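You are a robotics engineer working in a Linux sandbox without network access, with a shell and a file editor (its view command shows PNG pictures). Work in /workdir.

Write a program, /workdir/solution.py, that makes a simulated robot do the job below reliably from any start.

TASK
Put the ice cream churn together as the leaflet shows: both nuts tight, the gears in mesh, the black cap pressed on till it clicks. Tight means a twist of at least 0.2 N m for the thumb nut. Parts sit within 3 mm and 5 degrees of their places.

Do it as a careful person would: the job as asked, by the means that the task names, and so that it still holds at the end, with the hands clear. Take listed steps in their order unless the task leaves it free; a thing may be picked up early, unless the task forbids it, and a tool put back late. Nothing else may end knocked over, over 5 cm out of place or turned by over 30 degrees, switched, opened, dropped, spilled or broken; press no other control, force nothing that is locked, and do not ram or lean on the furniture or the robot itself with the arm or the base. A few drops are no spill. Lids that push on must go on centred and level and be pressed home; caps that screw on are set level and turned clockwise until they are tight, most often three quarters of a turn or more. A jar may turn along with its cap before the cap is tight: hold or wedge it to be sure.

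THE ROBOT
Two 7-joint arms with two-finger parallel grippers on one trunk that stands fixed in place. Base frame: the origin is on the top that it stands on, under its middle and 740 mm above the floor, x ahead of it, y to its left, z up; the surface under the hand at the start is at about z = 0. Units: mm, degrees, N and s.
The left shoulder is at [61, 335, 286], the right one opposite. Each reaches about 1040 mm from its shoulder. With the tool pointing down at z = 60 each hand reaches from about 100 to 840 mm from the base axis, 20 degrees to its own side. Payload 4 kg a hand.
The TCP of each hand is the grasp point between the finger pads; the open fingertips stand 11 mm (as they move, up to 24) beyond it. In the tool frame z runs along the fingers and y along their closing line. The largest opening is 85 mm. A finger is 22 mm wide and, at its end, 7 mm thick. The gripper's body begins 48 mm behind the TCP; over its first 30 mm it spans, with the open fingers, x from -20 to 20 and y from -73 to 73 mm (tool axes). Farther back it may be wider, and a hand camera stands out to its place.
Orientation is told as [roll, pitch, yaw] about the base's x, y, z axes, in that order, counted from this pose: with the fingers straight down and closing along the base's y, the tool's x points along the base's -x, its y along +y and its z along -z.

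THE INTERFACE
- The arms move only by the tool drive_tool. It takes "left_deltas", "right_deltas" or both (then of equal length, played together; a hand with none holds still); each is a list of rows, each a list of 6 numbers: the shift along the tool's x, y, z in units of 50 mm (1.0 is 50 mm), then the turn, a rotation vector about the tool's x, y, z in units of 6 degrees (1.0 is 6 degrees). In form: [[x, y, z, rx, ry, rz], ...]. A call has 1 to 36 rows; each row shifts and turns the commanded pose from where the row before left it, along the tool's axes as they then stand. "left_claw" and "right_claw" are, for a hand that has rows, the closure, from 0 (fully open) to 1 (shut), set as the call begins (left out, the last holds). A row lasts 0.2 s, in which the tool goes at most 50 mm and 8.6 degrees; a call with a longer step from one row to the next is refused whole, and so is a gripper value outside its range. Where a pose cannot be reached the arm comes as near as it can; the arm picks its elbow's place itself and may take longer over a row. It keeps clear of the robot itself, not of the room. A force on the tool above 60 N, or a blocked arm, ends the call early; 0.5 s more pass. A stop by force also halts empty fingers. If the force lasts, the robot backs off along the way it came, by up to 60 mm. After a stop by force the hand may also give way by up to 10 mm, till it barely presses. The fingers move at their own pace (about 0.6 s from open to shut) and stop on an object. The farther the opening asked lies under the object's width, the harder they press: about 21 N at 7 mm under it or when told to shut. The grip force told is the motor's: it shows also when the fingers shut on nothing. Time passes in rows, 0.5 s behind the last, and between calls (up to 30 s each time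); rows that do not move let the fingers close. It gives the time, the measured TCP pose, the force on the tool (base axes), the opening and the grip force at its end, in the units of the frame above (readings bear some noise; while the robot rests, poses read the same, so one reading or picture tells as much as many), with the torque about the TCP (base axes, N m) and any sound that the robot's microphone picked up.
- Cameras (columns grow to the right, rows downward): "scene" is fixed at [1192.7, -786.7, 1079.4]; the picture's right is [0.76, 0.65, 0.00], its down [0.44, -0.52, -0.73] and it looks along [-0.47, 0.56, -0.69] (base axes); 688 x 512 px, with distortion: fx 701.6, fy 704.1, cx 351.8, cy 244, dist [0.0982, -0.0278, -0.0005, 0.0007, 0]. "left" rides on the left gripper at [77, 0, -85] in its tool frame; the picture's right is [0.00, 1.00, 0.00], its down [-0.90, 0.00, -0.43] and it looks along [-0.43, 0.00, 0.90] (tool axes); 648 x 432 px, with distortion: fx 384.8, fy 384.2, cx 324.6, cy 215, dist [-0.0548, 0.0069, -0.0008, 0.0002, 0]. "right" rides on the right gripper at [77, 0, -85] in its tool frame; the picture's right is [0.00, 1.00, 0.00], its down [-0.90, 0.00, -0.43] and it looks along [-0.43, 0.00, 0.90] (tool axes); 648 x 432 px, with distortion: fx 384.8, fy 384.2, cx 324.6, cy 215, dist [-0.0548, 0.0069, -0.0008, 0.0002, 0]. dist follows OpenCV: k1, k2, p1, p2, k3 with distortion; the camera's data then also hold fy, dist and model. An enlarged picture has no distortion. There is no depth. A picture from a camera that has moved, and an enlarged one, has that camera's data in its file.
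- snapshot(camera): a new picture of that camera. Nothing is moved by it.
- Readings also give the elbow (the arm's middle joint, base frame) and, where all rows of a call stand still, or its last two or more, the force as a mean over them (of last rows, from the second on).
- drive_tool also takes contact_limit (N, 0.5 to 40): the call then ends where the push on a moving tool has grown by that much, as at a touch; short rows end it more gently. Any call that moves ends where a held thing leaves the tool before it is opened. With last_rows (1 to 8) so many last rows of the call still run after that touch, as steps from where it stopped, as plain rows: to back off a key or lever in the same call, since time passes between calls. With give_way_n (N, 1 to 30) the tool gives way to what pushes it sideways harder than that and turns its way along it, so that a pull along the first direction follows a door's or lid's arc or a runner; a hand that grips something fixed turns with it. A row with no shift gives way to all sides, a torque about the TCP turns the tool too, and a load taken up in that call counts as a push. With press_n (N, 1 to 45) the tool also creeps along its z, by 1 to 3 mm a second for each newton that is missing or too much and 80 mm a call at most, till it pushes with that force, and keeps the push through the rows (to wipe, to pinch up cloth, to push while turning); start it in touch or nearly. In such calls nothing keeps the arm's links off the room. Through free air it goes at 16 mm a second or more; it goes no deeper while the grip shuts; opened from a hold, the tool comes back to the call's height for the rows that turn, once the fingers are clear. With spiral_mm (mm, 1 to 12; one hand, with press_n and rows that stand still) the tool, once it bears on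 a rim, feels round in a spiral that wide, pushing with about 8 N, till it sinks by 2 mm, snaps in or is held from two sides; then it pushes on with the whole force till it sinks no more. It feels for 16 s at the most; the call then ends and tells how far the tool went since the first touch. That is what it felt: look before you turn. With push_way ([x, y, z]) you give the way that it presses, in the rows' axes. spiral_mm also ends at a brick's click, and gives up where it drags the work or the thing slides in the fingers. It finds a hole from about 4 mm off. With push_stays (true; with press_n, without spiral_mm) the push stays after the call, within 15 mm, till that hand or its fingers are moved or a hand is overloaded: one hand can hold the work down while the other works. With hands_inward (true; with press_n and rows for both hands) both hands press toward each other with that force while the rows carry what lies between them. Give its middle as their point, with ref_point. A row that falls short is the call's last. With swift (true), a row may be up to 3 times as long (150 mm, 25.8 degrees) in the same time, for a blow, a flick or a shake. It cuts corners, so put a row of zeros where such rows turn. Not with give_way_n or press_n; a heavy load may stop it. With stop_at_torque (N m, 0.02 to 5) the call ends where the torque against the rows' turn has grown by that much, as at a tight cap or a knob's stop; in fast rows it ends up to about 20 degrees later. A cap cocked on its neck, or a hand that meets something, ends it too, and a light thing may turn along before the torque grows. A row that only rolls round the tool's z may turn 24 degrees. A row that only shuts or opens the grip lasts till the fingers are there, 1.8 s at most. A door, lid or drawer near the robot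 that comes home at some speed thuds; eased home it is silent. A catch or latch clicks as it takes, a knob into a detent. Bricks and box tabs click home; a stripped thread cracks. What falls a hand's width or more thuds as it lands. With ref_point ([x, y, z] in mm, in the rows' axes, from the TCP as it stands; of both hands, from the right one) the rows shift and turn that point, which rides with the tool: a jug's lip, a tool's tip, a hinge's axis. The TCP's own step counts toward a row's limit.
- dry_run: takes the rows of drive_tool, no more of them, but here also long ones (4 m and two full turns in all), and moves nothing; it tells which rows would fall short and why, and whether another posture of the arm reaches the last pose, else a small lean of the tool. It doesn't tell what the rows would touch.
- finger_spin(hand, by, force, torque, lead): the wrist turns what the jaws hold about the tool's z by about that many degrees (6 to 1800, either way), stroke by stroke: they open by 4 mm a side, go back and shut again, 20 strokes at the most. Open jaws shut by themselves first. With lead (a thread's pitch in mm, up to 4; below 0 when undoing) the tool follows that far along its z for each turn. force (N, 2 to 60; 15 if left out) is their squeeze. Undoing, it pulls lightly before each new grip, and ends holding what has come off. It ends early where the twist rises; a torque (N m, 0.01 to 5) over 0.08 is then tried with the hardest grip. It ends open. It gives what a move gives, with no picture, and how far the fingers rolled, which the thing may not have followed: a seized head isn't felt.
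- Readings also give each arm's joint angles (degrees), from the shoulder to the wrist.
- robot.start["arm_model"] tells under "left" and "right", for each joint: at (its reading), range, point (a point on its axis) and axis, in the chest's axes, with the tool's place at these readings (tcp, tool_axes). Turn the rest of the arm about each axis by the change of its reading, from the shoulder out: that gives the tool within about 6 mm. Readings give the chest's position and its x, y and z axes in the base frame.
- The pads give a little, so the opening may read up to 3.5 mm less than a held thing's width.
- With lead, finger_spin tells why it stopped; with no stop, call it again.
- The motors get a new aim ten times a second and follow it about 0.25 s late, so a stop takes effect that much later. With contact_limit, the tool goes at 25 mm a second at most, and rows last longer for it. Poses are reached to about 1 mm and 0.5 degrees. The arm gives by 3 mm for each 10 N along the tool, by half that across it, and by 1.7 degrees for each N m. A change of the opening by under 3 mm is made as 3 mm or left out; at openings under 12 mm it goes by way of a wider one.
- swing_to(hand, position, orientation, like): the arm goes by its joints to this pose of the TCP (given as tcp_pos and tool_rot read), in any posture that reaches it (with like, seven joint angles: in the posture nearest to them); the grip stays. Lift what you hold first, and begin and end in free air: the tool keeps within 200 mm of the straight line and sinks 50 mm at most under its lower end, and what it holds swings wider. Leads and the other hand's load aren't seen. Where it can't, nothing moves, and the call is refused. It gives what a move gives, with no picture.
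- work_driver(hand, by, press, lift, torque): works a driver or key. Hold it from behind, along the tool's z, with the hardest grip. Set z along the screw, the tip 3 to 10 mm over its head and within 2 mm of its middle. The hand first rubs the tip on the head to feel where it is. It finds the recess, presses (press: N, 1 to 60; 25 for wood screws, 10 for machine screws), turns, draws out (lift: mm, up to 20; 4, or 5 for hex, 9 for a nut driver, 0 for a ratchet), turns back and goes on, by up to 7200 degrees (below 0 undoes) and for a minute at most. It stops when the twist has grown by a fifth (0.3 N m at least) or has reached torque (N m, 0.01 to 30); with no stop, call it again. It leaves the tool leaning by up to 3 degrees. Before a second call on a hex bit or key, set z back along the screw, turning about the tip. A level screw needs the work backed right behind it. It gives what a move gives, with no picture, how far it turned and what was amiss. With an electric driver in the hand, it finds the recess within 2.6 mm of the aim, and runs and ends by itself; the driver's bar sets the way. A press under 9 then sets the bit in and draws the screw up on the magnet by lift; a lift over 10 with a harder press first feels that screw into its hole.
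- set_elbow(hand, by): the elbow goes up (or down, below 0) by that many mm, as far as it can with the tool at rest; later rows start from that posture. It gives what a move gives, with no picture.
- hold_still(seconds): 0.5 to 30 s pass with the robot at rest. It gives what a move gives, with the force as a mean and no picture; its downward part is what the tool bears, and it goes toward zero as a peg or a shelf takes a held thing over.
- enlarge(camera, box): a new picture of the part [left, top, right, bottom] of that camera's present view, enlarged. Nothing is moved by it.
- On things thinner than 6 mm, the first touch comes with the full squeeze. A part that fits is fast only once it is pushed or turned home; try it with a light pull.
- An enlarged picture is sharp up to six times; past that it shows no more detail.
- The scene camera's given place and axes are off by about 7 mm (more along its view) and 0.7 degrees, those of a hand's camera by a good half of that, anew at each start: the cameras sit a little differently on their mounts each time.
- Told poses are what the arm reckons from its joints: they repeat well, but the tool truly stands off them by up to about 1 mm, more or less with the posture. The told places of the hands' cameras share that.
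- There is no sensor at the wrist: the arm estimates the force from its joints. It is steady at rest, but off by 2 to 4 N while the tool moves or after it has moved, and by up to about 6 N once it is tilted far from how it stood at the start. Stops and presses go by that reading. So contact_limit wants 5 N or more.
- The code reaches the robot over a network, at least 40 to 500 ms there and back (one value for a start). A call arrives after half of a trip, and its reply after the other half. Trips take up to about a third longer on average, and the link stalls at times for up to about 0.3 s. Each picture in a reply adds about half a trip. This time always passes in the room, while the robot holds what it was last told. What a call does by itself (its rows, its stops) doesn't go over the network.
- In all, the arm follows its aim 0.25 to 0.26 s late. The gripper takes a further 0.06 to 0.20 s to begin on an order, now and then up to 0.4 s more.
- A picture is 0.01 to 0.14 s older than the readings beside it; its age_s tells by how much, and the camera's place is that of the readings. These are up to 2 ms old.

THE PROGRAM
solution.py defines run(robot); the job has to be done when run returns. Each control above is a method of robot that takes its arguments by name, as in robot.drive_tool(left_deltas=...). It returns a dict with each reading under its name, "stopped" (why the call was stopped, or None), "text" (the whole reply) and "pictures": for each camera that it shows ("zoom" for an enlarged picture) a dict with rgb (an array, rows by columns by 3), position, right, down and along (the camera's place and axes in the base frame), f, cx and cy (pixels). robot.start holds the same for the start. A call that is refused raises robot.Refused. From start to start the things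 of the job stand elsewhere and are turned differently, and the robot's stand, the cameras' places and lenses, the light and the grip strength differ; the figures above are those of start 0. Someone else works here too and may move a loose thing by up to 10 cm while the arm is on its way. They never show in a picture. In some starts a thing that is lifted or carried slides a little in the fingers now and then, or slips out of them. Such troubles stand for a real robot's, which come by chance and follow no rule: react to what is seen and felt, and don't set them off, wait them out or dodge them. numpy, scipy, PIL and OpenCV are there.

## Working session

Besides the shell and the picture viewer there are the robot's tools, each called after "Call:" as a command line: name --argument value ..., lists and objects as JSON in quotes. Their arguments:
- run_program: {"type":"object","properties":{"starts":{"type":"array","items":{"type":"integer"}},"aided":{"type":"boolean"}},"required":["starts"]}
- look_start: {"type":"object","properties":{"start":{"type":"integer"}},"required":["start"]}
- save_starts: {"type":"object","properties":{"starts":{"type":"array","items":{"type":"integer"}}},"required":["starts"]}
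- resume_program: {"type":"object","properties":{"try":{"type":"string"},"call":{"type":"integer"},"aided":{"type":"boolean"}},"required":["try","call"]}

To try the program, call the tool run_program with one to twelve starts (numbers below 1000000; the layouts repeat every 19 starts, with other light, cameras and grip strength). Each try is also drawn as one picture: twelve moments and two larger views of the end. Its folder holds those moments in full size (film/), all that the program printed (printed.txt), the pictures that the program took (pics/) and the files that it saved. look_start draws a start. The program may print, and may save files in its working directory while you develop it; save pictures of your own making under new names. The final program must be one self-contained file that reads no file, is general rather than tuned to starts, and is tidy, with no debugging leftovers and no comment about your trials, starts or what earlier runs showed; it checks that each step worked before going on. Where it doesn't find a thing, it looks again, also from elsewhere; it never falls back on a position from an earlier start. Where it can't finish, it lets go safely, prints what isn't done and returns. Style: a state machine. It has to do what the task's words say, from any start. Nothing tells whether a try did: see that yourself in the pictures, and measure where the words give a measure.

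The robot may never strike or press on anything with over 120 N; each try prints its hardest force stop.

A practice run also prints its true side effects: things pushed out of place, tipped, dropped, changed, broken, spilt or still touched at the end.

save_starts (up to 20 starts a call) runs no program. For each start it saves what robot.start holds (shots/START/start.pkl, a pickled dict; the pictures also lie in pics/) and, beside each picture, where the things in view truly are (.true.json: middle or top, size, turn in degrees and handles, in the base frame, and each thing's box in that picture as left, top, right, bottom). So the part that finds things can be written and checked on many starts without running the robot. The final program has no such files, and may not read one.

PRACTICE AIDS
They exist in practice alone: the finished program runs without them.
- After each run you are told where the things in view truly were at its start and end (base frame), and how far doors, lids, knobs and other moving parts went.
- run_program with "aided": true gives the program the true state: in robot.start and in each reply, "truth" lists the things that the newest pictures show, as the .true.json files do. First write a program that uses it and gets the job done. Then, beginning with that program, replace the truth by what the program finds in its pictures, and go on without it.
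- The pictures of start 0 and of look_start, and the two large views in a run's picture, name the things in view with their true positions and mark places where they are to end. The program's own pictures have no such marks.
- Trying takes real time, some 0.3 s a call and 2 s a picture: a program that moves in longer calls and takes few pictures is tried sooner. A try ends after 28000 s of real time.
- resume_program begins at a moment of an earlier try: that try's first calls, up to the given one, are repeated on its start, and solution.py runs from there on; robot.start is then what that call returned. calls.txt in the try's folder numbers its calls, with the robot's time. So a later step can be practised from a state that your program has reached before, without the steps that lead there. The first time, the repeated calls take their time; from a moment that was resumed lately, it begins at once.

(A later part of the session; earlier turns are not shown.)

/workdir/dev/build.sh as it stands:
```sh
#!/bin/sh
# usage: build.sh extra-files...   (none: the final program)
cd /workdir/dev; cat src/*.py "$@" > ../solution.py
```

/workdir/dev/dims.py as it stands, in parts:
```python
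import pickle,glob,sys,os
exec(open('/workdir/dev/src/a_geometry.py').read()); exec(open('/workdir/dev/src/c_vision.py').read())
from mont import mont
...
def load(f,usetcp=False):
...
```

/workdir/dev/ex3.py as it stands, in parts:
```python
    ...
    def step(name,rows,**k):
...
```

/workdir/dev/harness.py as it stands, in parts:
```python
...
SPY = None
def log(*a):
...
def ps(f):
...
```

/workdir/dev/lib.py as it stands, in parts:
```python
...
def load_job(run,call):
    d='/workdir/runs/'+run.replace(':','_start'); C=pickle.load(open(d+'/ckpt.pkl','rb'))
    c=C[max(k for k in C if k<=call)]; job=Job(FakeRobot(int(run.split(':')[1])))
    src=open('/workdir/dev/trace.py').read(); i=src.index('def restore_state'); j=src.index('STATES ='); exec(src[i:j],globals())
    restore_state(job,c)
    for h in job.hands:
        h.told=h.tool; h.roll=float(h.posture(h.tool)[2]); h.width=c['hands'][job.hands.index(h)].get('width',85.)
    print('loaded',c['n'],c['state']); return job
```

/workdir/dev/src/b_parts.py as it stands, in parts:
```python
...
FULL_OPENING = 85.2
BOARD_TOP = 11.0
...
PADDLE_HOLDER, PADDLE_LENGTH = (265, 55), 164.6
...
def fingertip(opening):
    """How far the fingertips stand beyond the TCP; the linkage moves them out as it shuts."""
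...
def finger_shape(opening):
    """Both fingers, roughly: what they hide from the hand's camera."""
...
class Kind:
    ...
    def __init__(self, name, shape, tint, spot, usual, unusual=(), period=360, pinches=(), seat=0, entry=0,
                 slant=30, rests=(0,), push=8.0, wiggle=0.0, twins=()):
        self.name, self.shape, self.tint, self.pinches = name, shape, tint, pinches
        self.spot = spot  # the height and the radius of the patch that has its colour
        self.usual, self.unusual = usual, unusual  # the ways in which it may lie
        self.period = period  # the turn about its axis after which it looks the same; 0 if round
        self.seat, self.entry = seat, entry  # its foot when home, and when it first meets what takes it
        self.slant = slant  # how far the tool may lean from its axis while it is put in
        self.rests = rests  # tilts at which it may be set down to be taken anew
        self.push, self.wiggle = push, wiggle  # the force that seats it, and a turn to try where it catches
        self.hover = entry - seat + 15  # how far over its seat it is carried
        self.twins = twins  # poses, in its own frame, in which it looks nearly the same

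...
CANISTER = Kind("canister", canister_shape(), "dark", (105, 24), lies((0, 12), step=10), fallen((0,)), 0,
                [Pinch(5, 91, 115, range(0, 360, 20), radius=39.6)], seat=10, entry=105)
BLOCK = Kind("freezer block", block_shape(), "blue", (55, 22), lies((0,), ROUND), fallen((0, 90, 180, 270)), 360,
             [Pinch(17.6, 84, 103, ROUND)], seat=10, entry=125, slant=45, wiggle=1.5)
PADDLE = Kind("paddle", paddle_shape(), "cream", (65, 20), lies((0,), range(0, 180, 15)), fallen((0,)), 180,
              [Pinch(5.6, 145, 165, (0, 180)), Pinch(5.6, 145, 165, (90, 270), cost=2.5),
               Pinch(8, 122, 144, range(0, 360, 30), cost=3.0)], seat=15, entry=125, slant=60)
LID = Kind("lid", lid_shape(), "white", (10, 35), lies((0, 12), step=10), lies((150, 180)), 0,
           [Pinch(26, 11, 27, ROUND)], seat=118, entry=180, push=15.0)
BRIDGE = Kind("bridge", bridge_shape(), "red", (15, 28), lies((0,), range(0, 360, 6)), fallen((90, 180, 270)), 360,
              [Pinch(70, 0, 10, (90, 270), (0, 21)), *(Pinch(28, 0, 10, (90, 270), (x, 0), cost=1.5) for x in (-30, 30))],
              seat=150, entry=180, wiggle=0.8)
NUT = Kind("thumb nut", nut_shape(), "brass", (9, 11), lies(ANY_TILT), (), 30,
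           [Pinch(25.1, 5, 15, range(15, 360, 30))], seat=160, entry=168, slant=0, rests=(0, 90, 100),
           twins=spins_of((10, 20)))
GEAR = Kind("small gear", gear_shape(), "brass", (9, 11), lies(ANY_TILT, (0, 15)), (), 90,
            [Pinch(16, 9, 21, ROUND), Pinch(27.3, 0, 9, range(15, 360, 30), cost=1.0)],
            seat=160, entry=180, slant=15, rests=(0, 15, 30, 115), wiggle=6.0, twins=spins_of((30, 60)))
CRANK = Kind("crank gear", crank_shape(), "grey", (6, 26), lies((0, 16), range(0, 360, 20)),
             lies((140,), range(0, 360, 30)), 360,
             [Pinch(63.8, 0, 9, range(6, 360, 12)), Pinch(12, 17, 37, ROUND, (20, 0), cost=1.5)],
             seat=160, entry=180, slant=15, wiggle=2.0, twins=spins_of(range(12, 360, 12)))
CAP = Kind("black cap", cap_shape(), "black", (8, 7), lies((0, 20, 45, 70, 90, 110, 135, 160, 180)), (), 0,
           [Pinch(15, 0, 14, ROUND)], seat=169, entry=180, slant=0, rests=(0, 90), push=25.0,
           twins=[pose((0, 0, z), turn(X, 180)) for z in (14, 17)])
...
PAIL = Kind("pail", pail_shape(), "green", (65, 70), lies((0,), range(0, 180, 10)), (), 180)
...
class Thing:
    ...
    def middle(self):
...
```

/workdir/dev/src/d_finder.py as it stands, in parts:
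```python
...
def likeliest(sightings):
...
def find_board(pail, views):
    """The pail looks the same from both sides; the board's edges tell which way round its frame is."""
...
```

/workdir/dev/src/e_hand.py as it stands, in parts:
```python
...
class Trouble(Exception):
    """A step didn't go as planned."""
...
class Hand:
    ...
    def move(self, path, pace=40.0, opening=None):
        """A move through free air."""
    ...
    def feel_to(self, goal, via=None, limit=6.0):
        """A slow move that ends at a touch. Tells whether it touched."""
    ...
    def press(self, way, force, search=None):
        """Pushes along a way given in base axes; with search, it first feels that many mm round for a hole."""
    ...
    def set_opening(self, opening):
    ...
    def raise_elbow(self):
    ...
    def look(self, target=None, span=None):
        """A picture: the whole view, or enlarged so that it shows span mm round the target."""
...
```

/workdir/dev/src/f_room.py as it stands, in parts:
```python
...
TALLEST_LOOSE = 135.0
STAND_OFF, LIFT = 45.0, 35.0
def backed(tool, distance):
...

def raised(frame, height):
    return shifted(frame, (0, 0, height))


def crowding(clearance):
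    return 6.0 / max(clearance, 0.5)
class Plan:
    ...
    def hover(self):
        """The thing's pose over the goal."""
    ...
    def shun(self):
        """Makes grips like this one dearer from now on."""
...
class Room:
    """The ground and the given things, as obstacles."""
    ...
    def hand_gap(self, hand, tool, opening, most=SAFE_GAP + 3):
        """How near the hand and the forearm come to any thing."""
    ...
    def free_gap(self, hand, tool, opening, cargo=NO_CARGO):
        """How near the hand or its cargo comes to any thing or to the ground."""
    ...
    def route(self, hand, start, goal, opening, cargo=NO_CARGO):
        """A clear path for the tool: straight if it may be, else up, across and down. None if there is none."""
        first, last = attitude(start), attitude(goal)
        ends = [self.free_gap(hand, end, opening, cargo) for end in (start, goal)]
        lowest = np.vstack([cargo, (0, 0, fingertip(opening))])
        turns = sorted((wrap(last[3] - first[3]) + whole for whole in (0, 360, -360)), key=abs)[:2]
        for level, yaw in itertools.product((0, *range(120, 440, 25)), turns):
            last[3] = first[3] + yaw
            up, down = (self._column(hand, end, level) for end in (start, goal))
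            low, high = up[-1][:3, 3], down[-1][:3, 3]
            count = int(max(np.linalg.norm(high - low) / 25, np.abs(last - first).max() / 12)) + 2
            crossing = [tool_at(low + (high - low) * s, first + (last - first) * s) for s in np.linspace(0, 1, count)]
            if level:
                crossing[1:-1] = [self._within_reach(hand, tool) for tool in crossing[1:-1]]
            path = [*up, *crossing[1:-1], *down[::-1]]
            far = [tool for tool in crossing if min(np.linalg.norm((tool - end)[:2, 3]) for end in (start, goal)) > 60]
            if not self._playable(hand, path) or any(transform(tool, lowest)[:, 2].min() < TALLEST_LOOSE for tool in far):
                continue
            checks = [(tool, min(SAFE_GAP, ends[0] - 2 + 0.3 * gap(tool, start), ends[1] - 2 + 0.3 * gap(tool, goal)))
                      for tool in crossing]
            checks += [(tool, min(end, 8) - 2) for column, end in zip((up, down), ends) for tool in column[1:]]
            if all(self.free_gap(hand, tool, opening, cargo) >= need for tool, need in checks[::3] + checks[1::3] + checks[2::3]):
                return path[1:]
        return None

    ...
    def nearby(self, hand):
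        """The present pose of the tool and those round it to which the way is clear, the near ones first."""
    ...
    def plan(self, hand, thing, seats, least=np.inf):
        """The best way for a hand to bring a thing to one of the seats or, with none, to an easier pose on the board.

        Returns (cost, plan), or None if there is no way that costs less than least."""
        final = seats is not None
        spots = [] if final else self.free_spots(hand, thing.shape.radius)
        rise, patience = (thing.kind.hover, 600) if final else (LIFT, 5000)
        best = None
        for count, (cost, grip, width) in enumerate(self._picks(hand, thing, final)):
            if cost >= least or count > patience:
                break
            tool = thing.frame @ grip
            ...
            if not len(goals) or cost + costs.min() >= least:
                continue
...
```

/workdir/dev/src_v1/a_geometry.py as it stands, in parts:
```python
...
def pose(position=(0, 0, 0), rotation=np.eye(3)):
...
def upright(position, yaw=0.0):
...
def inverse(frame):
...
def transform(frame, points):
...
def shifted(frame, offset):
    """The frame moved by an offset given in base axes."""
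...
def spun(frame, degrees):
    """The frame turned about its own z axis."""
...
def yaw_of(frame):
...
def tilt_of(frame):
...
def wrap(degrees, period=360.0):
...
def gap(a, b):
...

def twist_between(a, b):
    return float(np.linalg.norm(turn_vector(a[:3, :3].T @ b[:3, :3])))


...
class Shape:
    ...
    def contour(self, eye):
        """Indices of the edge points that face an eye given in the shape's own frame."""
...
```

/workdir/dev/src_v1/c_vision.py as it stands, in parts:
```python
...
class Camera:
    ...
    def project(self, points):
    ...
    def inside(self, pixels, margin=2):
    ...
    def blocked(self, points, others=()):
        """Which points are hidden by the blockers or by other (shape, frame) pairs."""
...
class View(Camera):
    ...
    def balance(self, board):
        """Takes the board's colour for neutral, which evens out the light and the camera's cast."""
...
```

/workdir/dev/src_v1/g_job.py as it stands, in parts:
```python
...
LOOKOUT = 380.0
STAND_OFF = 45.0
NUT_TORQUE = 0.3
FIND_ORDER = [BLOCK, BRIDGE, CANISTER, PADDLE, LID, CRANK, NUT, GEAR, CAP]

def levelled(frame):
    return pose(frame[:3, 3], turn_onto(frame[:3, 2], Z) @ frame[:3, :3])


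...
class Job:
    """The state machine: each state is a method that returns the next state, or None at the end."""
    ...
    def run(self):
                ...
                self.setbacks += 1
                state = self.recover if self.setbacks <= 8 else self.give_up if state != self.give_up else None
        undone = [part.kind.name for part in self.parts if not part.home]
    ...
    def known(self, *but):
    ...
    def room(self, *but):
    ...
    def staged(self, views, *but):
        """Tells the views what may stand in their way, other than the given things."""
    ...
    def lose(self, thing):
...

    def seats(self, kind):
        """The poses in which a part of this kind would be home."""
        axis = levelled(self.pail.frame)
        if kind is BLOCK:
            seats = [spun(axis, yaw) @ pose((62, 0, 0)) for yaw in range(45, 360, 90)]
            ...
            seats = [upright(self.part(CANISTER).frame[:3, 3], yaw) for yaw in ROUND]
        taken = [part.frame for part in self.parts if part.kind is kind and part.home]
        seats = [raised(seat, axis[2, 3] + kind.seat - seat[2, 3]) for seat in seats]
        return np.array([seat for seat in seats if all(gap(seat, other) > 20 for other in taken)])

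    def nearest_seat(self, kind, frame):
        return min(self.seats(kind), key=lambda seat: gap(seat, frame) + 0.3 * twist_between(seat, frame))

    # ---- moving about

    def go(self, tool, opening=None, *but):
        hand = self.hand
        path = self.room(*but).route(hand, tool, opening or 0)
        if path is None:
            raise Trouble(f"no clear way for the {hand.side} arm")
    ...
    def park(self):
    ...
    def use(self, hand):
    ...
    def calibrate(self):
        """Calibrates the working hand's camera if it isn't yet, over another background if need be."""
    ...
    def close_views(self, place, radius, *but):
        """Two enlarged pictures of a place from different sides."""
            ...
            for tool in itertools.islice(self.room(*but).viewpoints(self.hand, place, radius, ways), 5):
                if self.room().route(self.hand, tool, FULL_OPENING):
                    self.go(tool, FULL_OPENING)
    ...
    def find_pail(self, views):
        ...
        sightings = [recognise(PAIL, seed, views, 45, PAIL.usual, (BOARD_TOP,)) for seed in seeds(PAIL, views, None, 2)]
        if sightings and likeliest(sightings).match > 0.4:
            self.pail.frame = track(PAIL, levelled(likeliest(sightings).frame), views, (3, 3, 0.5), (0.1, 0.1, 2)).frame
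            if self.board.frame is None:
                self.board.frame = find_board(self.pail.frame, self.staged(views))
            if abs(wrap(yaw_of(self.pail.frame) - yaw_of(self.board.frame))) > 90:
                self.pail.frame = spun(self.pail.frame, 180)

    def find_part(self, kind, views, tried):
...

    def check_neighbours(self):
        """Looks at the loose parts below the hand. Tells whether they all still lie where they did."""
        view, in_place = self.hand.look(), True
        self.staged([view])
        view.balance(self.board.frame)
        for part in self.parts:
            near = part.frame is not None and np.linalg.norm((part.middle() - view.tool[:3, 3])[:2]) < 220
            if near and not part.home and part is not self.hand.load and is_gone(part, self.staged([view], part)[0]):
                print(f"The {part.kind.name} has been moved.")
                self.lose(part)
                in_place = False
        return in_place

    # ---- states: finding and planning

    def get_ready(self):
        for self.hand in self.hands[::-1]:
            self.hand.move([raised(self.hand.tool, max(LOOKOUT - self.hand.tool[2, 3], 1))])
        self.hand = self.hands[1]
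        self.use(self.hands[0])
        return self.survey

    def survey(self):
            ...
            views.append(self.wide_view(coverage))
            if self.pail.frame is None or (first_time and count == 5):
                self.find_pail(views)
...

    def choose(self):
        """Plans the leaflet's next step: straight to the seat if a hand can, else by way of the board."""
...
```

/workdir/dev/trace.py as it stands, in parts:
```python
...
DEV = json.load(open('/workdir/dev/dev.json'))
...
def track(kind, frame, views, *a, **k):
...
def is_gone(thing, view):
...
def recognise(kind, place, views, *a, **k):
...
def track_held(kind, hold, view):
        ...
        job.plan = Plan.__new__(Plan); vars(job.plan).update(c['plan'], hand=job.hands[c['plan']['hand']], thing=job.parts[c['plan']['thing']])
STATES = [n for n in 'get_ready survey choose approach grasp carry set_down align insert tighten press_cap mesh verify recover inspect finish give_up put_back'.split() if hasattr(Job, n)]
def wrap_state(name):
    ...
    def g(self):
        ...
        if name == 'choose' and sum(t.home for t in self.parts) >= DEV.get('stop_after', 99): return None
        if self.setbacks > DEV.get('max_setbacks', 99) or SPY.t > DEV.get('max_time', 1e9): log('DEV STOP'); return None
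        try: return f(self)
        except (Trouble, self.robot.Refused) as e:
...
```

```bash
cd /workdir/dev; python3 - <<'E'
def sub(f,a,b):
    s=open(f).read(); assert s.count(a)==1,(f,a,s.count(a)); open(f,'w').write(s.replace(a,b))
G='src/g_job.py'
sub(G,"STAND_OFF = 45.0\n","MOST_SETBACKS = 10\n")
sub(G,'''def raised(frame, height):
    return shifted(frame, (0, 0, height))


''','')
sub(G,"state = self.recover if self.setbacks <= 8 else self.give_up if state != self.give_up else None",
"""if self.setbacks > MOST_SETBACKS + 3:
                    break
                state = self.recover if self.setbacks <= MOST_SETBACKS else self.give_up""")
sub(G,'''    def seats(self, kind):
        """The poses in which a part of this kind would be home."""
        axis = levelled(self.pail.frame)
''','''    def place_pail(self, frame):
        """Notes a new pose of the pail; what is home in it goes along."""
        for part in self.parts:
            if part.home:
                part.frame = frame @ inverse(self.pail.frame) @ part.frame
        self.pail.frame = frame

    def seats(self, part):
        """The free poses in which a part would be home."""
        kind, axis = part.kind, self.pail.frame
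''')
sub(G,'''        taken = [part.frame for part in self.parts if part.kind is kind and part.home]
        seats = [raised(seat, axis[2, 3] + kind.seat - seat[2, 3]) for seat in seats]
        return np.array([seat for seat in seats if all(gap(seat, other) > 20 for other in taken)])

    def nearest_seat(self, kind, frame):
        return min(self.seats(kind), key=lambda seat: gap(seat, frame) + 0.3 * twist_between(seat, frame))
''','''        taken = [other.frame for other in self.known(part) if other.kind is kind]
        seats = [raised(seat, axis[2, 3] + kind.seat - seat[2, 3]) for seat in seats]
        return np.array([seat for seat in seats if all(level_gap(seat, other) > 25 for other in taken)]).reshape(-1, 4, 4)

    def nearest_seat(self, part, frame):
        return min(self.seats(part), key=lambda seat: gap(seat, frame) + 0.3 * twist_between(seat, frame))
''')
sub('src/a_geometry.py','''def twist_between(''','''def level_gap(a, b):
    return float(np.linalg.norm(a[:2, 3] - b[:2, 3]))


def twist_between(''')
sub('src/f_room.py',"min(np.linalg.norm((tool - end)[:2, 3]) for end in (start, goal)) > 60","min(level_gap(tool, start), level_gap(tool, goal)) > 60")
sub(G,'''    def go(self, tool, opening=None, *but):
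        hand = self.hand
        path = self.room(*but).route(hand, tool, opening or 0)
''','''    def way_to(self, tool, opening=None):
        hand = self.hand
        return self.room().route(hand, hand.tool, tool, max(opening or 0, hand.width), hand.cargo())

    def go(self, tool, opening=None):
        hand, path = self.hand, self.way_to(tool, opening)
''')
sub(G,"if self.room().route(self.hand, tool, FULL_OPENING):","if self.way_to(tool, FULL_OPENING):")
sub(G,'''        if sightings and likeliest(sightings).match > 0.4:
            self.pail.frame = track(PAIL, levelled(likeliest(sightings).frame), views, (3, 3, 0.5), (0.1, 0.1, 2)).frame
            if self.board.frame is None:
                self.board.frame = find_board(self.pail.frame, self.staged(views))
            if abs(wrap(yaw_of(self.pail.frame) - yaw_of(self.board.frame))) > 90:
                self.pail.frame = spun(self.pail.frame, 180)
''','''        if self.pail.frame is not None:
            sightings.append(track(PAIL, self.pail.frame, views, (3, 3, 0.5), (0.1, 0.1, 2), 6))
        if sightings and likeliest(sightings).match > 0.4:
            frame = levelled(track(PAIL, levelled(likeliest(sightings).frame), views, (3, 3, 0.5), (0.1, 0.1, 2)).frame)
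            if self.board.frame is None:
                self.pail.frame = frame
                self.board.frame = find_board(frame, self.staged(views))
            self.place_pail(spun(frame, 180) if abs(wrap(yaw_of(frame) - yaw_of(self.board.frame))) > 90 else frame)
''')
sub(G,"if self.pail.frame is None or (first_time and count == 5):","if self.pail.frame is None or count == (5 if first_time else 2):")
s=open(G).read()
i=s.index("    def check_neighbours("); j=s.index("    # ---- states: finding and planning")
s=s[:i]+'''    def check_neighbours(self):
        """Looks whether the loose parts below the hand still lie where they did."""
        view = self.staged([self.hand.look()])[0]
        view.balance(self.board.frame)
        near = [part for part in self.parts if part.frame is not None and not part.home and level_gap(part.frame, view.tool) < 220]
        moved = [part for part in near if is_gone(part, self.staged([view], part)[0])]
        for part in moved:
            self.lose(part)
        if moved:
            raise Trouble(f"the {moved[0].kind.name} has been moved")

    def look_closely(self, part, levels=(0, BOARD_TOP, 21)):
        """Finds a part anew that lies near where it was let go."""
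        close = self.close_views(part.middle(), part.shape.radius + 10, part)
        sighting = recognise(part.kind, part.middle(), close, 14, part.kind.usual, levels) if close else None
        if sighting and sighting.match > 0.38:
            part.frame = sighting.frame
        else:
            self.lose(part)

'''+s[j:]
i=s.index("    def choose(")
s=s[:i]+'''    def best_plan(self, due):
        """Straight to the seat if a hand can do that well, else by way of the board."""
        best, least = None, 12.0 + 4 * self.regrasps
        pairs = sorted(itertools.product(self.hands, due), key=lambda pair: np.linalg.norm(pair[0].shoulder - pair[1].middle()))
        for final in (True, False)[:1 + (self.regrasps < 7)]:
            for hand, part in pairs:
                change = 1.5 * (hand is not self.hand)
                found = self.room(part).plan(hand, part, self.seats(part) if final else None, least - change)
                if found:
                    least, best = found[0] + change - 0.7, found[1]
            if best:
                return best
            least = np.inf
        return None

    def passable(self, plan):
        """Whether there is a way to the part, and one for the part from there to its goal."""
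        hand, tool = plan.hand, plan.origin @ plan.grip
        cargo = transform(inverse(plan.grip), plan.thing.shape.sparse)
        return (self.room().route(hand, hand.tool, backed(tool, STAND_OFF), max(plan.opening, hand.width))
                and self.room(plan.thing).route(hand, raised(tool, LIFT), plan.hover() @ plan.grip, plan.width, cargo))

    def choose(self):
        """Plans the leaflet's next step."""
        waiting = [part for part in self.parts if not part.home]
        if not waiting:
            return self.finish
        due = [part for part in waiting if part.kind is waiting[0].kind and part.frame is not None]
        if not due or self.last_seen is not None:
            return self.survey
        for _ in range(8):
            self.plan = self.best_plan(due)
            if self.plan is None:
                break
            if self.passable(self.plan):
                return self.approach
            self.plan.shun()
        self.lose(due[0])
        raise Trouble(f"no hand can take the {due[0].kind.name}")

    # ---- states: taking a part

    def approach(self):
        plan, part = self.plan, self.plan.thing
        self.use(plan.hand)
        self.calibrate()
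        hand, before = self.hand, backed(part.frame @ plan.grip, STAND_OFF)
        path = self.way_to(before, plan.opening)
        if path is None:
            plan.shun()
            raise Trouble(f"no clear way to the {part.kind.name}")
        high = max([0] + [index for index, tool in enumerate(path) if tool[2, 3] > max(before[2, 3], TALLEST_LOOSE + 25)])
        hand.move(path[:high + 1], 46.0, plan.opening)
        hand.raise_elbow()
        if self.setbacks < MOST_SETBACKS / 2:
            self.check_neighbours()
        hand.move([*path[high + 1:], before], 30.0)
        view = hand.look(part.middle(), 2 * part.shape.radius + 30)
        sighting = track(part.kind, part.frame, self.staged([view], part), (2, 2, 0.5), (1, 1, 2), 8)
        if sighting.match < 0.35:
            self.lose(part)
            raise Trouble(f"the {part.kind.name} isn't where it was")
        moved, part.frame, plan.origin = gap(part.frame, sighting.frame), sighting.frame, sighting.frame
        if moved > 6:
            raise Trouble(f"the {part.kind.name} has been moved")
        return self.grasp

    def grasp(self):
        plan, hand, part = self.plan, self.hand, self.plan.thing
        tool = part.frame @ plan.grip
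        if hand.feel_to(tool, via=backed(tool, STAND_OFF - 15)) and gap(hand.tool, tool) > 2.5:
            plan.shun()
            self.lose(part)
            raise Trouble(f"the fingers met something on the way to the {part.kind.name}")
        hand.set_opening(0)
        if not max(plan.width - 5, 0.6) < hand.width < plan.width + 3:
            hand.set_opening(plan.opening)
            self.lose(part)
            raise Trouble(f"the fingers didn't close on the {part.kind.name} as they should")
        hand.load, hand.hold = part, inverse(plan.grip) if gap(hand.tool, tool) < 0.5 else inverse(hand.tool) @ part.frame
        if part.kind is NUT and plan.final and level_gap(part.frame, plan.goal) < 3:
            return self.tighten
        hand.move([raised(hand.tool, LIFT)], 12.0)
        return self.carry

    def measure_hold(self):
        hand = self.hand
        kind = hand.load.kind
        view = hand.look(transform(hand.tool @ hand.hold, kind.shape.middle), 2 * kind.shape.radius + 24)
        sighting = track_held(kind, hand.hold, view)
        if sighting.match > 0.3:
            hand.hold = inverse(view.tool) @ sighting.frame
        return sighting.match > 0.3

    def carry(self):
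        plan, hand = self.plan, self.hand
        self.measure_hold()
        self.go(plan.hover() @ inverse(hand.hold))
        return self.align if plan.final else self.set_down

    def set_down(self):
        """Sets the part down, to take it anew."""
        plan, hand, part = self.plan, self.hand, self.plan.thing
        self.measure_hold()
        tool = plan.goal @ inverse(hand.hold)
        hand.feel_to(raised(tool, -2), via=raised(tool, 15))
        self.release()
        self.regrasps += 1
        self.look_closely(part)
        return self.choose

    def release(self):
        """Lets go of the part and draws the hand back."""
        hand, part = self.hand, self.hand.load
        part.frame, hand.load = hand.tool @ hand.hold, None
        hand.set_opening(min(self.plan.width + 9, FULL_OPENING))
        hand.move([backed(hand.tool, 32)], 15.0)

    # ---- states: putting a part in

    def guides(self, kind):
        """What to measure before a part goes in."""
        pail = Guide(self.pail, (0, 0, 100), 230, (3, 3, 1), (0.1, 0.1, 1.5), (0,))
        canister = Guide(self.part(CANISTER), (0, 0, 115), 130, (2, 2, 1), (0.2, 0.2, 0.1), (0,))
        leaning = Guide(self.part(PADDLE), (0, 0, PADDLE_LENGTH - 15), 60, (3, 3, 0.5), (2, 2, 5), (0,))
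        paddle = Guide(self.part(PADDLE), (0, 0, PADDLE_LENGTH - 8), 36, (1.5, 1.5, 0.5), (0.2, 0.2, 8), (0, 15, -15, 30, -30, 45))
        bridge = Guide(self.part(BRIDGE), (0, 15, 10), 200, (2, 2, 1), (0.2, 0.2, 1.5), (0,))
        gear = Guide(self.part(GEAR), (0, 0, 10), 50, (1.5, 1.5, 0.7), (0.5, 0.5, 5), (0, 10, -10))
        return {CANISTER: [pail], BLOCK: [pail], PADDLE: [canister], LID: [canister, leaning], BRIDGE: [pail, paddle],
                NUT: [pail], GEAR: [paddle], CRANK: [bridge, gear], CAP: [bridge]}[kind]

    def outlooks(self, guides):
        """Two poses of the tool near the present one from which the camera sees the guides past the load."""
        hand, tools = self.hand, self.room().nearby(self.hand)
        lengths = np.zeros((len(tools), len(guides)))
        for (row, tool), (column, guide) in itertools.product(enumerate(tools), enumerate(guides)):
            camera, thing = hand.camera(tool), guide.thing
            camera.blockers = [(finger_shape(round(hand.width)), tool), (hand.load.shape, tool @ hand.hold),
                               *((other.shape, other.frame) for other in self.known(self.board, thing))]
            index = thing.shape.contour(transform(inverse(thing.frame), camera.eye))
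            index = index[np.linalg.norm(thing.shape.points[index] - guide.point, axis=1) < guide.span / 2]
            points = transform(thing.frame, thing.shape.points[index[::1 + len(index) // 120]])
            seen = camera.inside(camera.project(points), 8) & ~camera.blocked(points, [(thing.shape, thing.frame)])
            lengths[row, column] = seen.mean() / np.linalg.norm(points.mean(0) - camera.eye)
        scores = (lengths / (lengths.max(0) + 1e-9)).min(1) - np.array([gap(tool, hand.tool) for tool in tools]) / 350
        first = tools[scores.argmax()]
        return tools[np.argmax(scores + [min(level_gap(tool, first), 50) / 50 for tool in tools])], first

    def align(self):
        """Measures the held part and what takes it with one camera, so that the camera's errors cancel."""
        plan, hand, kind = self.plan, self.hand, self.plan.thing.kind
        above, guides = hand.tool, self.guides(kind)
        views = [[] for _ in guides]
        for tool in self.outlooks(guides):
            hand.move([above, tool], 20.0)
            for guide, seen in zip(guides, views):
                seen.append(hand.look(transform(guide.thing.frame, guide.point), guide.span))
        hand.move([above], 20.0)
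        if not self.measure_hold():
            raise Trouble(f"the {kind.name} can't be made out in the fingers")
        for (thing, _, _, shift, swivel, spins), seen in zip(guides, views):
            sighting = track(thing.kind, thing.frame, self.staged(seen, thing), shift, swivel, 7, spins)
            if sighting.match < 0.3:
                self.last_seen = self.pail.middle()
                raise Trouble(f"the {thing.kind.name} isn't where it was")
            if thing is self.pail:
                self.place_pail(levelled(sighting.frame))
            else:
                thing.frame = sighting.frame
        plan.goal = self.nearest_seat(plan.thing, plan.goal)
        if self.room().hand_gap(hand, plan.goal @ inverse(hand.hold), hand.width + 3) < 0.3:
            return self.put_back
        return self.insert

    def height_left(self):
        return (self.hand.tool @ self.hand.hold)[2, 3] - self.plan.goal[2, 3]

    def thread_on_paddle(self):
        """Brings the held part's hole over the top of the paddle's shaft, which may lean, and a little way down it."""
        hand, top = self.hand, transform(self.part(PADDLE).frame, (0, 0, PADDLE_LENGTH))
        tool = pose(top, self.plan.goal[:3, :3]) @ inverse(hand.hold)
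        hand.move([raised(tool, 8)], 8.0)
        if hand.feel_to(raised(tool, -6)):
            hand.press(-Z, 5.0, 3.0)

    def insert(self):
        """Lowers the part onto its seat; where it catches, it feels round for the way, then tries it turned a little."""
        plan, hand, kind = self.plan, self.hand, self.plan.thing.kind
        hand.sounds.clear()
        if kind in (LID, BRIDGE):
            self.thread_on_paddle()
            height = max(self.height_left() - 4, 0)
        else:
            height = kind.entry - kind.seat + 6
            hand.move([raised(plan.goal, height) @ inverse(hand.hold)], 8.0)
        for twist in (0, 1, -1, 2, -2)[:5 if kind.wiggle else 2]:
            seated = spun(plan.goal, twist * kind.wiggle) @ inverse(hand.hold)
            hand.feel_to(raised(seated, -2), via=raised(seated, height))
            if self.height_left() > kind.slack:
                hand.press(-Z, min(kind.push, 10), 3.0)
            if self.height_left() < kind.slack:
                return {NUT: self.tighten, LID: self.press_home, CAP: self.press_home}.get(kind, self.let_go)
            hand.move([raised(hand.tool, 3)], 5.0)
            height = self.height_left()
        raise Trouble(f"the {kind.name} stays {self.height_left():.0f} mm above its seat")

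    def press_home(self):
        self.hand.press(-Z, self.plan.thing.kind.push)
        return self.let_go

    def tighten(self):
        hand = self.hand
        for _ in range(8):
            before = hand.tool
            reply = hand.call("finger_spin", hand=hand.side, by=720, force=15, torque=NUT_TORQUE, lead=1.0)
            log(reply["text"][:200], "...", reply["text"][-500:])
            track(NUT, raised(self.plan.goal, self.height_left()), self.staged([hand.look(transform(self.plan.goal, (0, 0, 10)), 50)], hand.load), (0.3, 0.3, 3), (0.1, 0.1, 10), 0.1, (0, 10, 20))
            if before[2, 3] - hand.tool[2, 3] < 1.2 or self.height_left() < -2:
                break
        return self.let_go

    def let_go(self):
        self.release()
        clicked = any("click" in sound for sound in self.hand.sounds)
        return self.snap_cap if self.plan.thing.kind is CAP and not clicked else self.verify

    def snap_cap(self):
        """Presses the cap down with the shut fingertips till it clicks."""
        hand, cap, clear = self.hand, self.plan.thing, self.hand.tool
        hand.set_opening(0)
        hand.move([pose(transform(cap.frame, (0, 0, 22)) + fingertip(0) * Z, clear[:3, :3])], 8.0)
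        hand.press(-Z, 38.0)
        hand.move([clear], 8.0)
        cap.frame = self.plan.goal
        return self.verify

    def is_seated(self, part):
        return part.frame is not None and gap(part.frame, self.plan.goal) < 3 and tilt_of(part.frame) < 4

    def verify(self):
        """Looks at the part just put in, and from two other sides if it doesn't seem home."""
        hand, part = self.hand, self.plan.thing
        opening = min(2 * part.shape.radius + 20, FULL_OPENING)
        if self.room().hand_gap(hand, hand.tool, opening) > 5:
            hand.set_opening(opening)
        views = self.staged([hand.look(part.middle(), 2 * part.shape.radius + 30)], part)
        seat = upright(self.plan.goal[:3, 3], yaw_of(part.frame))
        sighting = likeliest(track(part.kind, raised(seat, rise), views, (1, 1, 1.5), (0.2, 0.2, 4)) for rise in (0, 3, 7))
        part.frame = sighting.frame
        if sighting.match < 0.4 or not self.is_seated(part):
            self.look_closely(part, seat[2, 3] + np.arange(0, 25, 6))
        if not self.is_seated(part):
            raise Trouble(f"the {part.kind.name} isn't home")
        if part.kind is LID:
            paddle = self.part(PADDLE)
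            paddle.frame = upright((*part.frame[:2, 3], paddle.frame[2, 3]), yaw_of(paddle.frame))
        part.home, self.setbacks, self.regrasps = True, 0, 0
        for hand in self.hands:
            hand.shunned.clear()
        return self.choose

    # ---- states: setbacks and endings

    def back_off(self):
        """Takes the hand out of wherever it has got stuck."""
        hand = self.hand
        if hand.load and hand.width < 0.6:
            hand.load.frame = hand.tool @ hand.hold
            self.lose(hand.load)
            hand.load = None
        if not hand.load:
            hand.move([backed(hand.tool, 40 if self.room().free_gap(hand, hand.tool, hand.width) < 20 else 1)], 10.0)
        elif level_gap(hand.tool @ hand.hold, self.plan.goal) < 15:
            hand.move([raised(hand.tool, max((self.plan.hover() - hand.tool @ hand.hold)[2, 3], 1))], 10.0)

    def recover(self):
        self.back_off()
        if not self.hand.load:
            return self.choose
        return self.put_back if self.last_seen is not None or self.setbacks % 2 == 0 else self.carry

    def put_back(self):
        """Takes the held part back to where it lay."""
        self.plan.shun()
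        self.plan.goal, self.plan.final = self.plan.origin, False
        return self.carry

    def give_up(self):
        """Sets down what is held, where it lay if there is a way, and takes the hand clear."""
        hand = self.hand
        self.back_off()
        if hand.load:
            above = raised(self.plan.origin, LIFT) @ inverse(hand.hold)
            if self.way_to(above):
                self.go(above)
            hand.feel_to(raised(hand.tool, -(hand.tool @ hand.hold)[2, 3]))
            self.release()
        return self.finish

    def finish(self):
        self.park()


def run(robot):
    Job(robot).run()
'''
s=s.replace('''

def levelled(''','''
# A thing to measure: the point and span to look at, and how far off it may be in place, in turn and in spin.
Guide = collections.namedtuple("Guide", "thing point span shift swivel spins")


def levelled(''')
open(G,'w').write(s)
B='src/b_parts.py'
sub(B,"wiggle=0.0, twins=()):","wiggle=0.0, slack=2.0, twins=()):")
sub(B,"        self.hover =","        self.slack = slack  # how far over its seat it may rest before it is pressed or screwed home\n        self.hover =")
sub(B,"seat=118, entry=180, push=15.0)","seat=118, entry=180, push=15.0, slack=4.0)")
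sub(B,"rests=(0, 90, 100),\n","rests=(0, 90, 100), slack=7.0,\n")
sub(B,"rests=(0, 90), push=25.0,","rests=(0, 90), push=25.0, slack=9.5,")
T='trace.py'
sub(T,"'get_ready survey choose approach grasp carry set_down align insert tighten press_cap mesh verify recover inspect finish give_up put_back'","'get_ready survey choose approach grasp carry set_down align insert tighten press_home let_go snap_cap verify recover inspect finish give_up put_back'")
sub(T,"        if self.setbacks > DEV.get('max_setbacks', 99) or SPY.t > DEV.get('max_time', 1e9): log('DEV STOP'); return None\n",
"""        if name == 'choose':
            for t in self.parts:
                if t.kind.name in DEV.get('skip', ()) and t.frame is not None and not t.home: t.home = True
            if self.setbacks > DEV.get('max_setbacks', 99):
                t = [t for t in self.parts if not t.home][0]
                if t.kind in (NUT, BLOCK, GEAR) and t.frame is not None and DEV.get('go_on'): log('DEV SKIP', t.kind.name); t.home = True; self.setbacks = self.regrasps = 0
                else: log('DEV STOP'); return None
        if self.setbacks > DEV.get('max_setbacks', 99) + 2 or SPY.t > DEV.get('max_time', 1e9): log('DEV STOP'); return None
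""")
E
cat > c1.py <<'E'
from lib import *
import cProfile,pstats
for run,call in (('008:4',53),('008:4',74),('008:4',93),('008:4',171),('008:4',215),('008:11',324)):
    job=load_job(run,call); job.last_seen=None; t0=time.time(); st=job.choose(); p=job.plan
    print(st.__name__,p.hand.side,p.thing.kind.name,p.final,ps(p.goal),'%.1fs'%(time.time()-t0),[len(h.shunned) for h in job.hands])
    job.hand=h=p.hand; h.load=p.thing; h.hold=inverse(p.grip); h.tool=p.hover()@p.grip; h.width=p.width
    t0=time.time(); o=job.outlooks(job.guides(p.thing.kind)); print('  outlooks',[(t[:3,3]-h.tool[:3,3])@h.tool[:3,:3] for t in o],'%.1fs'%(time.time()-t0))
E
OMP_NUM_THREADS=1 python3 c1.py
```

```text
loaded 53 approach
approach right canister True (550.0 -54.9 21.2 yaw 30.0 tilt 0.0) 0.9s [0, 0]
  outlooks [array([-34.86,  -3.06,  -5.02]), array([-3.06, 34.86, -5.01])] 0.6s
loaded 74 approach
approach right freezer block True (506.2 -10.5 20.7 yaw 134.9 tilt 0.1) 14.1s [0, 0]
  outlooks [array([70.  , -0.1 , -5.06]), array([49.57, 49.43, -5.02])] 0.6s
loaded 93 approach
approach right freezer block True (506.1 -98.3 20.8 yaw -135.1 tilt 0.0) 7.5s [0, 0]
  outlooks [array([67.64, 18.02, -5.04]), array([ 60.57, -35.08,  -5.01])] 0.4s
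loaded 171 approach
approach left paddle True (550.4 -54.6 26.0 yaw 75.0 tilt 0.0) 0.6s [0, 0]
  outlooks [array([-57.26, -35.  , -20.52]), array([-31.36,   9.06, -13.58])] 0.5s
loaded 215 recover
approach right bridge True (549.5 -54.7 161.0 yaw 89.9 tilt 0.3) 0.9s [0, 0]
  outlooks [array([ -0.08, -35.03,  -4.82]), array([-24.7 ,  24.77,  -5.1 ])] 0.7s
loaded 324 approach
approach right bridge True (499.0 -56.5 160.7 yaw 89.9 tilt 0.1) 0.8s [0, 0]
  outlooks [array([-74.12,  74.36,  -5.15]), array([-24.71,  24.78,  -5.05])] 0.6s
```

```bash
cd /workdir/dev; cat > c2.py <<'E'
from lib import *
import cProfile,pstats
job=load_job('008:4',74); job.last_seen=None
_p=Room.plan
def pl(s,h,t,seats,least):
    t0=time.time(); r=_p(s,h,t,seats,least); print(h.side,ps(t.frame),least,r and r[0],'%.1f'%(time.time()-t0)); return r
Room.plan=pl
cProfile.run('job.choose()','/tmp/p'); pstats.Stats('/tmp/p').sort_stats('cumtime').print_stats(14)
E
OMP_NUM_THREADS=1 python3 c2.py | cut -c1-150
```

```text
loaded 74 approach
right (441.4 -307.6 12.0 yaw 99.9 tilt 0.6) 12.0 4.4121060101828755 1.2
right (515.6 -209.2 13.1 yaw 89.9 tilt 0.4) 3.7121060101828753 3.2416489666621144 1.8
right (654.4 -286.7 12.5 yaw 89.6 tilt 0.3) 2.5416489666621143 None 8.2
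right (654.2 -209.8 12.4 yaw -90.0 tilt 0.3) 2.5416489666621143 None 7.0
left (515.6 -209.2 13.1 yaw 89.9 tilt 0.4) 1.0416489666621143 None 0.1
left (441.4 -307.6 12.0 yaw 99.9 tilt 0.6) 1.0416489666621143 None 0.1
left (654.2 -209.8 12.4 yaw -90.0 tilt 0.3) 1.0416489666621143 None 0.1
left (654.4 -286.7 12.5 yaw 89.6 tilt 0.3) 1.0416489666621143 None 0.1
Sun Dec 27 11:49:43 2026    /tmp/p

         1783275 function calls (1783267 primitive calls) in 18.758 seconds

   Ordered by: cumulative time
   List reduced from 235 to 14 due to restriction <14>

   ncalls  tottime  percall  cumtime  percall filename:lineno(function)
        1    0.000    0.000   18.758   18.758 {built-in method builtins.exec}
        1    0.000    0.000   18.758   18.758 <string>:1(<module>)
        1    0.000    0.000   18.758   18.758 /workdir/dev/src/g_job.py:288(choose)
        1    0.000    0.000   18.504   18.504 /workdir/dev/src/g_job.py:266(best_plan)
        8    0.000    0.000   18.383    2.298 /workdir/dev/c2.py:5(pl)
        8    0.064    0.008   18.381    2.298 /workdir/dev/src/f_room.py:238(plan)
     6080    1.214    0.000   15.594    0.003 /workdir/dev/src/f_room.py:59(hand_gap)
     1411    0.119    0.000   14.097    0.010 /workdir/dev/src/f_room.py:221(best_goal)
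     6086    7.271    0.001    8.308    0.001 /workdir/dev/src/b_parts.py:48(gripper_gap)
     7891    2.510    0.000    2.870    0.000 /workdir/dev/src/a_geometry.py:58(transform)
    11838    1.188    0.000    2.234    0.000 /workdir/dev/src/e_hand.py:63(posture)
        8    0.037    0.005    1.172    0.147 /workdir/dev/src/f_room.py:174(_picks)
     1470    0.283    0.000    0.950    0.001 /workdir/dev/src/f_room.py:55(ground_gap)
```

```bash
cd /workdir/dev; python3 - <<'E'
def sub(f,a,b):
    s=open(f).read(); assert s.count(a)==1,(f,a,s.count(a)); open(f,'w').write(s.replace(a,b))
sub('src/f_room.py',"rise, patience = (thing.kind.hover, 600) if final else (LIFT, 5000)","rise, patience = (thing.kind.hover, 600 if least > 6 else 60) if final else (LIFT, 5000)")
E
OMP_NUM_THREADS=1 python3 c1.py; echo '{"max_setbacks":2,"max_time":1500,"skip":["freezer block"],"go_on":true}' > dev.json; ./build.sh harness.py trace.py
```

```text
loaded 53 approach
approach right canister True (550.0 -54.9 21.2 yaw 30.0 tilt 0.0) 0.8s [0, 0]
  outlooks [array([-34.86,  -3.06,  -5.02]), array([-3.06, 34.86, -5.01])] 0.6s
loaded 74 approach
approach right freezer block True (506.2 -10.5 20.7 yaw 134.9 tilt 0.1) 5.3s [0, 0]
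  outlooks [array([70.  , -0.1 , -5.06]), array([49.57, 49.43, -5.02])] 0.6s
loaded 93 approach
approach right freezer block True (506.1 -98.3 20.8 yaw -135.1 tilt 0.0) 3.8s [0, 0]
  outlooks [array([ 74.14, -74.35,  -5.01]), array([70.  , -0.1 , -5.04])] 0.8s
loaded 171 approach
approach left paddle True (550.4 -54.6 26.0 yaw 75.0 tilt 0.0) 1.0s [0, 0]
  outlooks [array([-57.26, -35.  , -20.52]), array([-31.36,   9.06, -13.58])] 0.9s
loaded 215 recover
approach right bridge True (549.5 -54.7 161.0 yaw 89.9 tilt 0.3) 1.1s [0, 0]
  outlooks [array([ -0.08, -35.03,  -4.82]), array([-24.7 ,  24.77,  -5.1 ])] 0.9s
loaded 324 approach
approach right bridge True (499.0 -56.5 160.7 yaw 89.9 tilt 0.1) 0.9s [0, 0]
  outlooks [array([-74.12,  74.36,  -5.15]), array([-24.71,  24.78,  -5.05])] 1.0s
```

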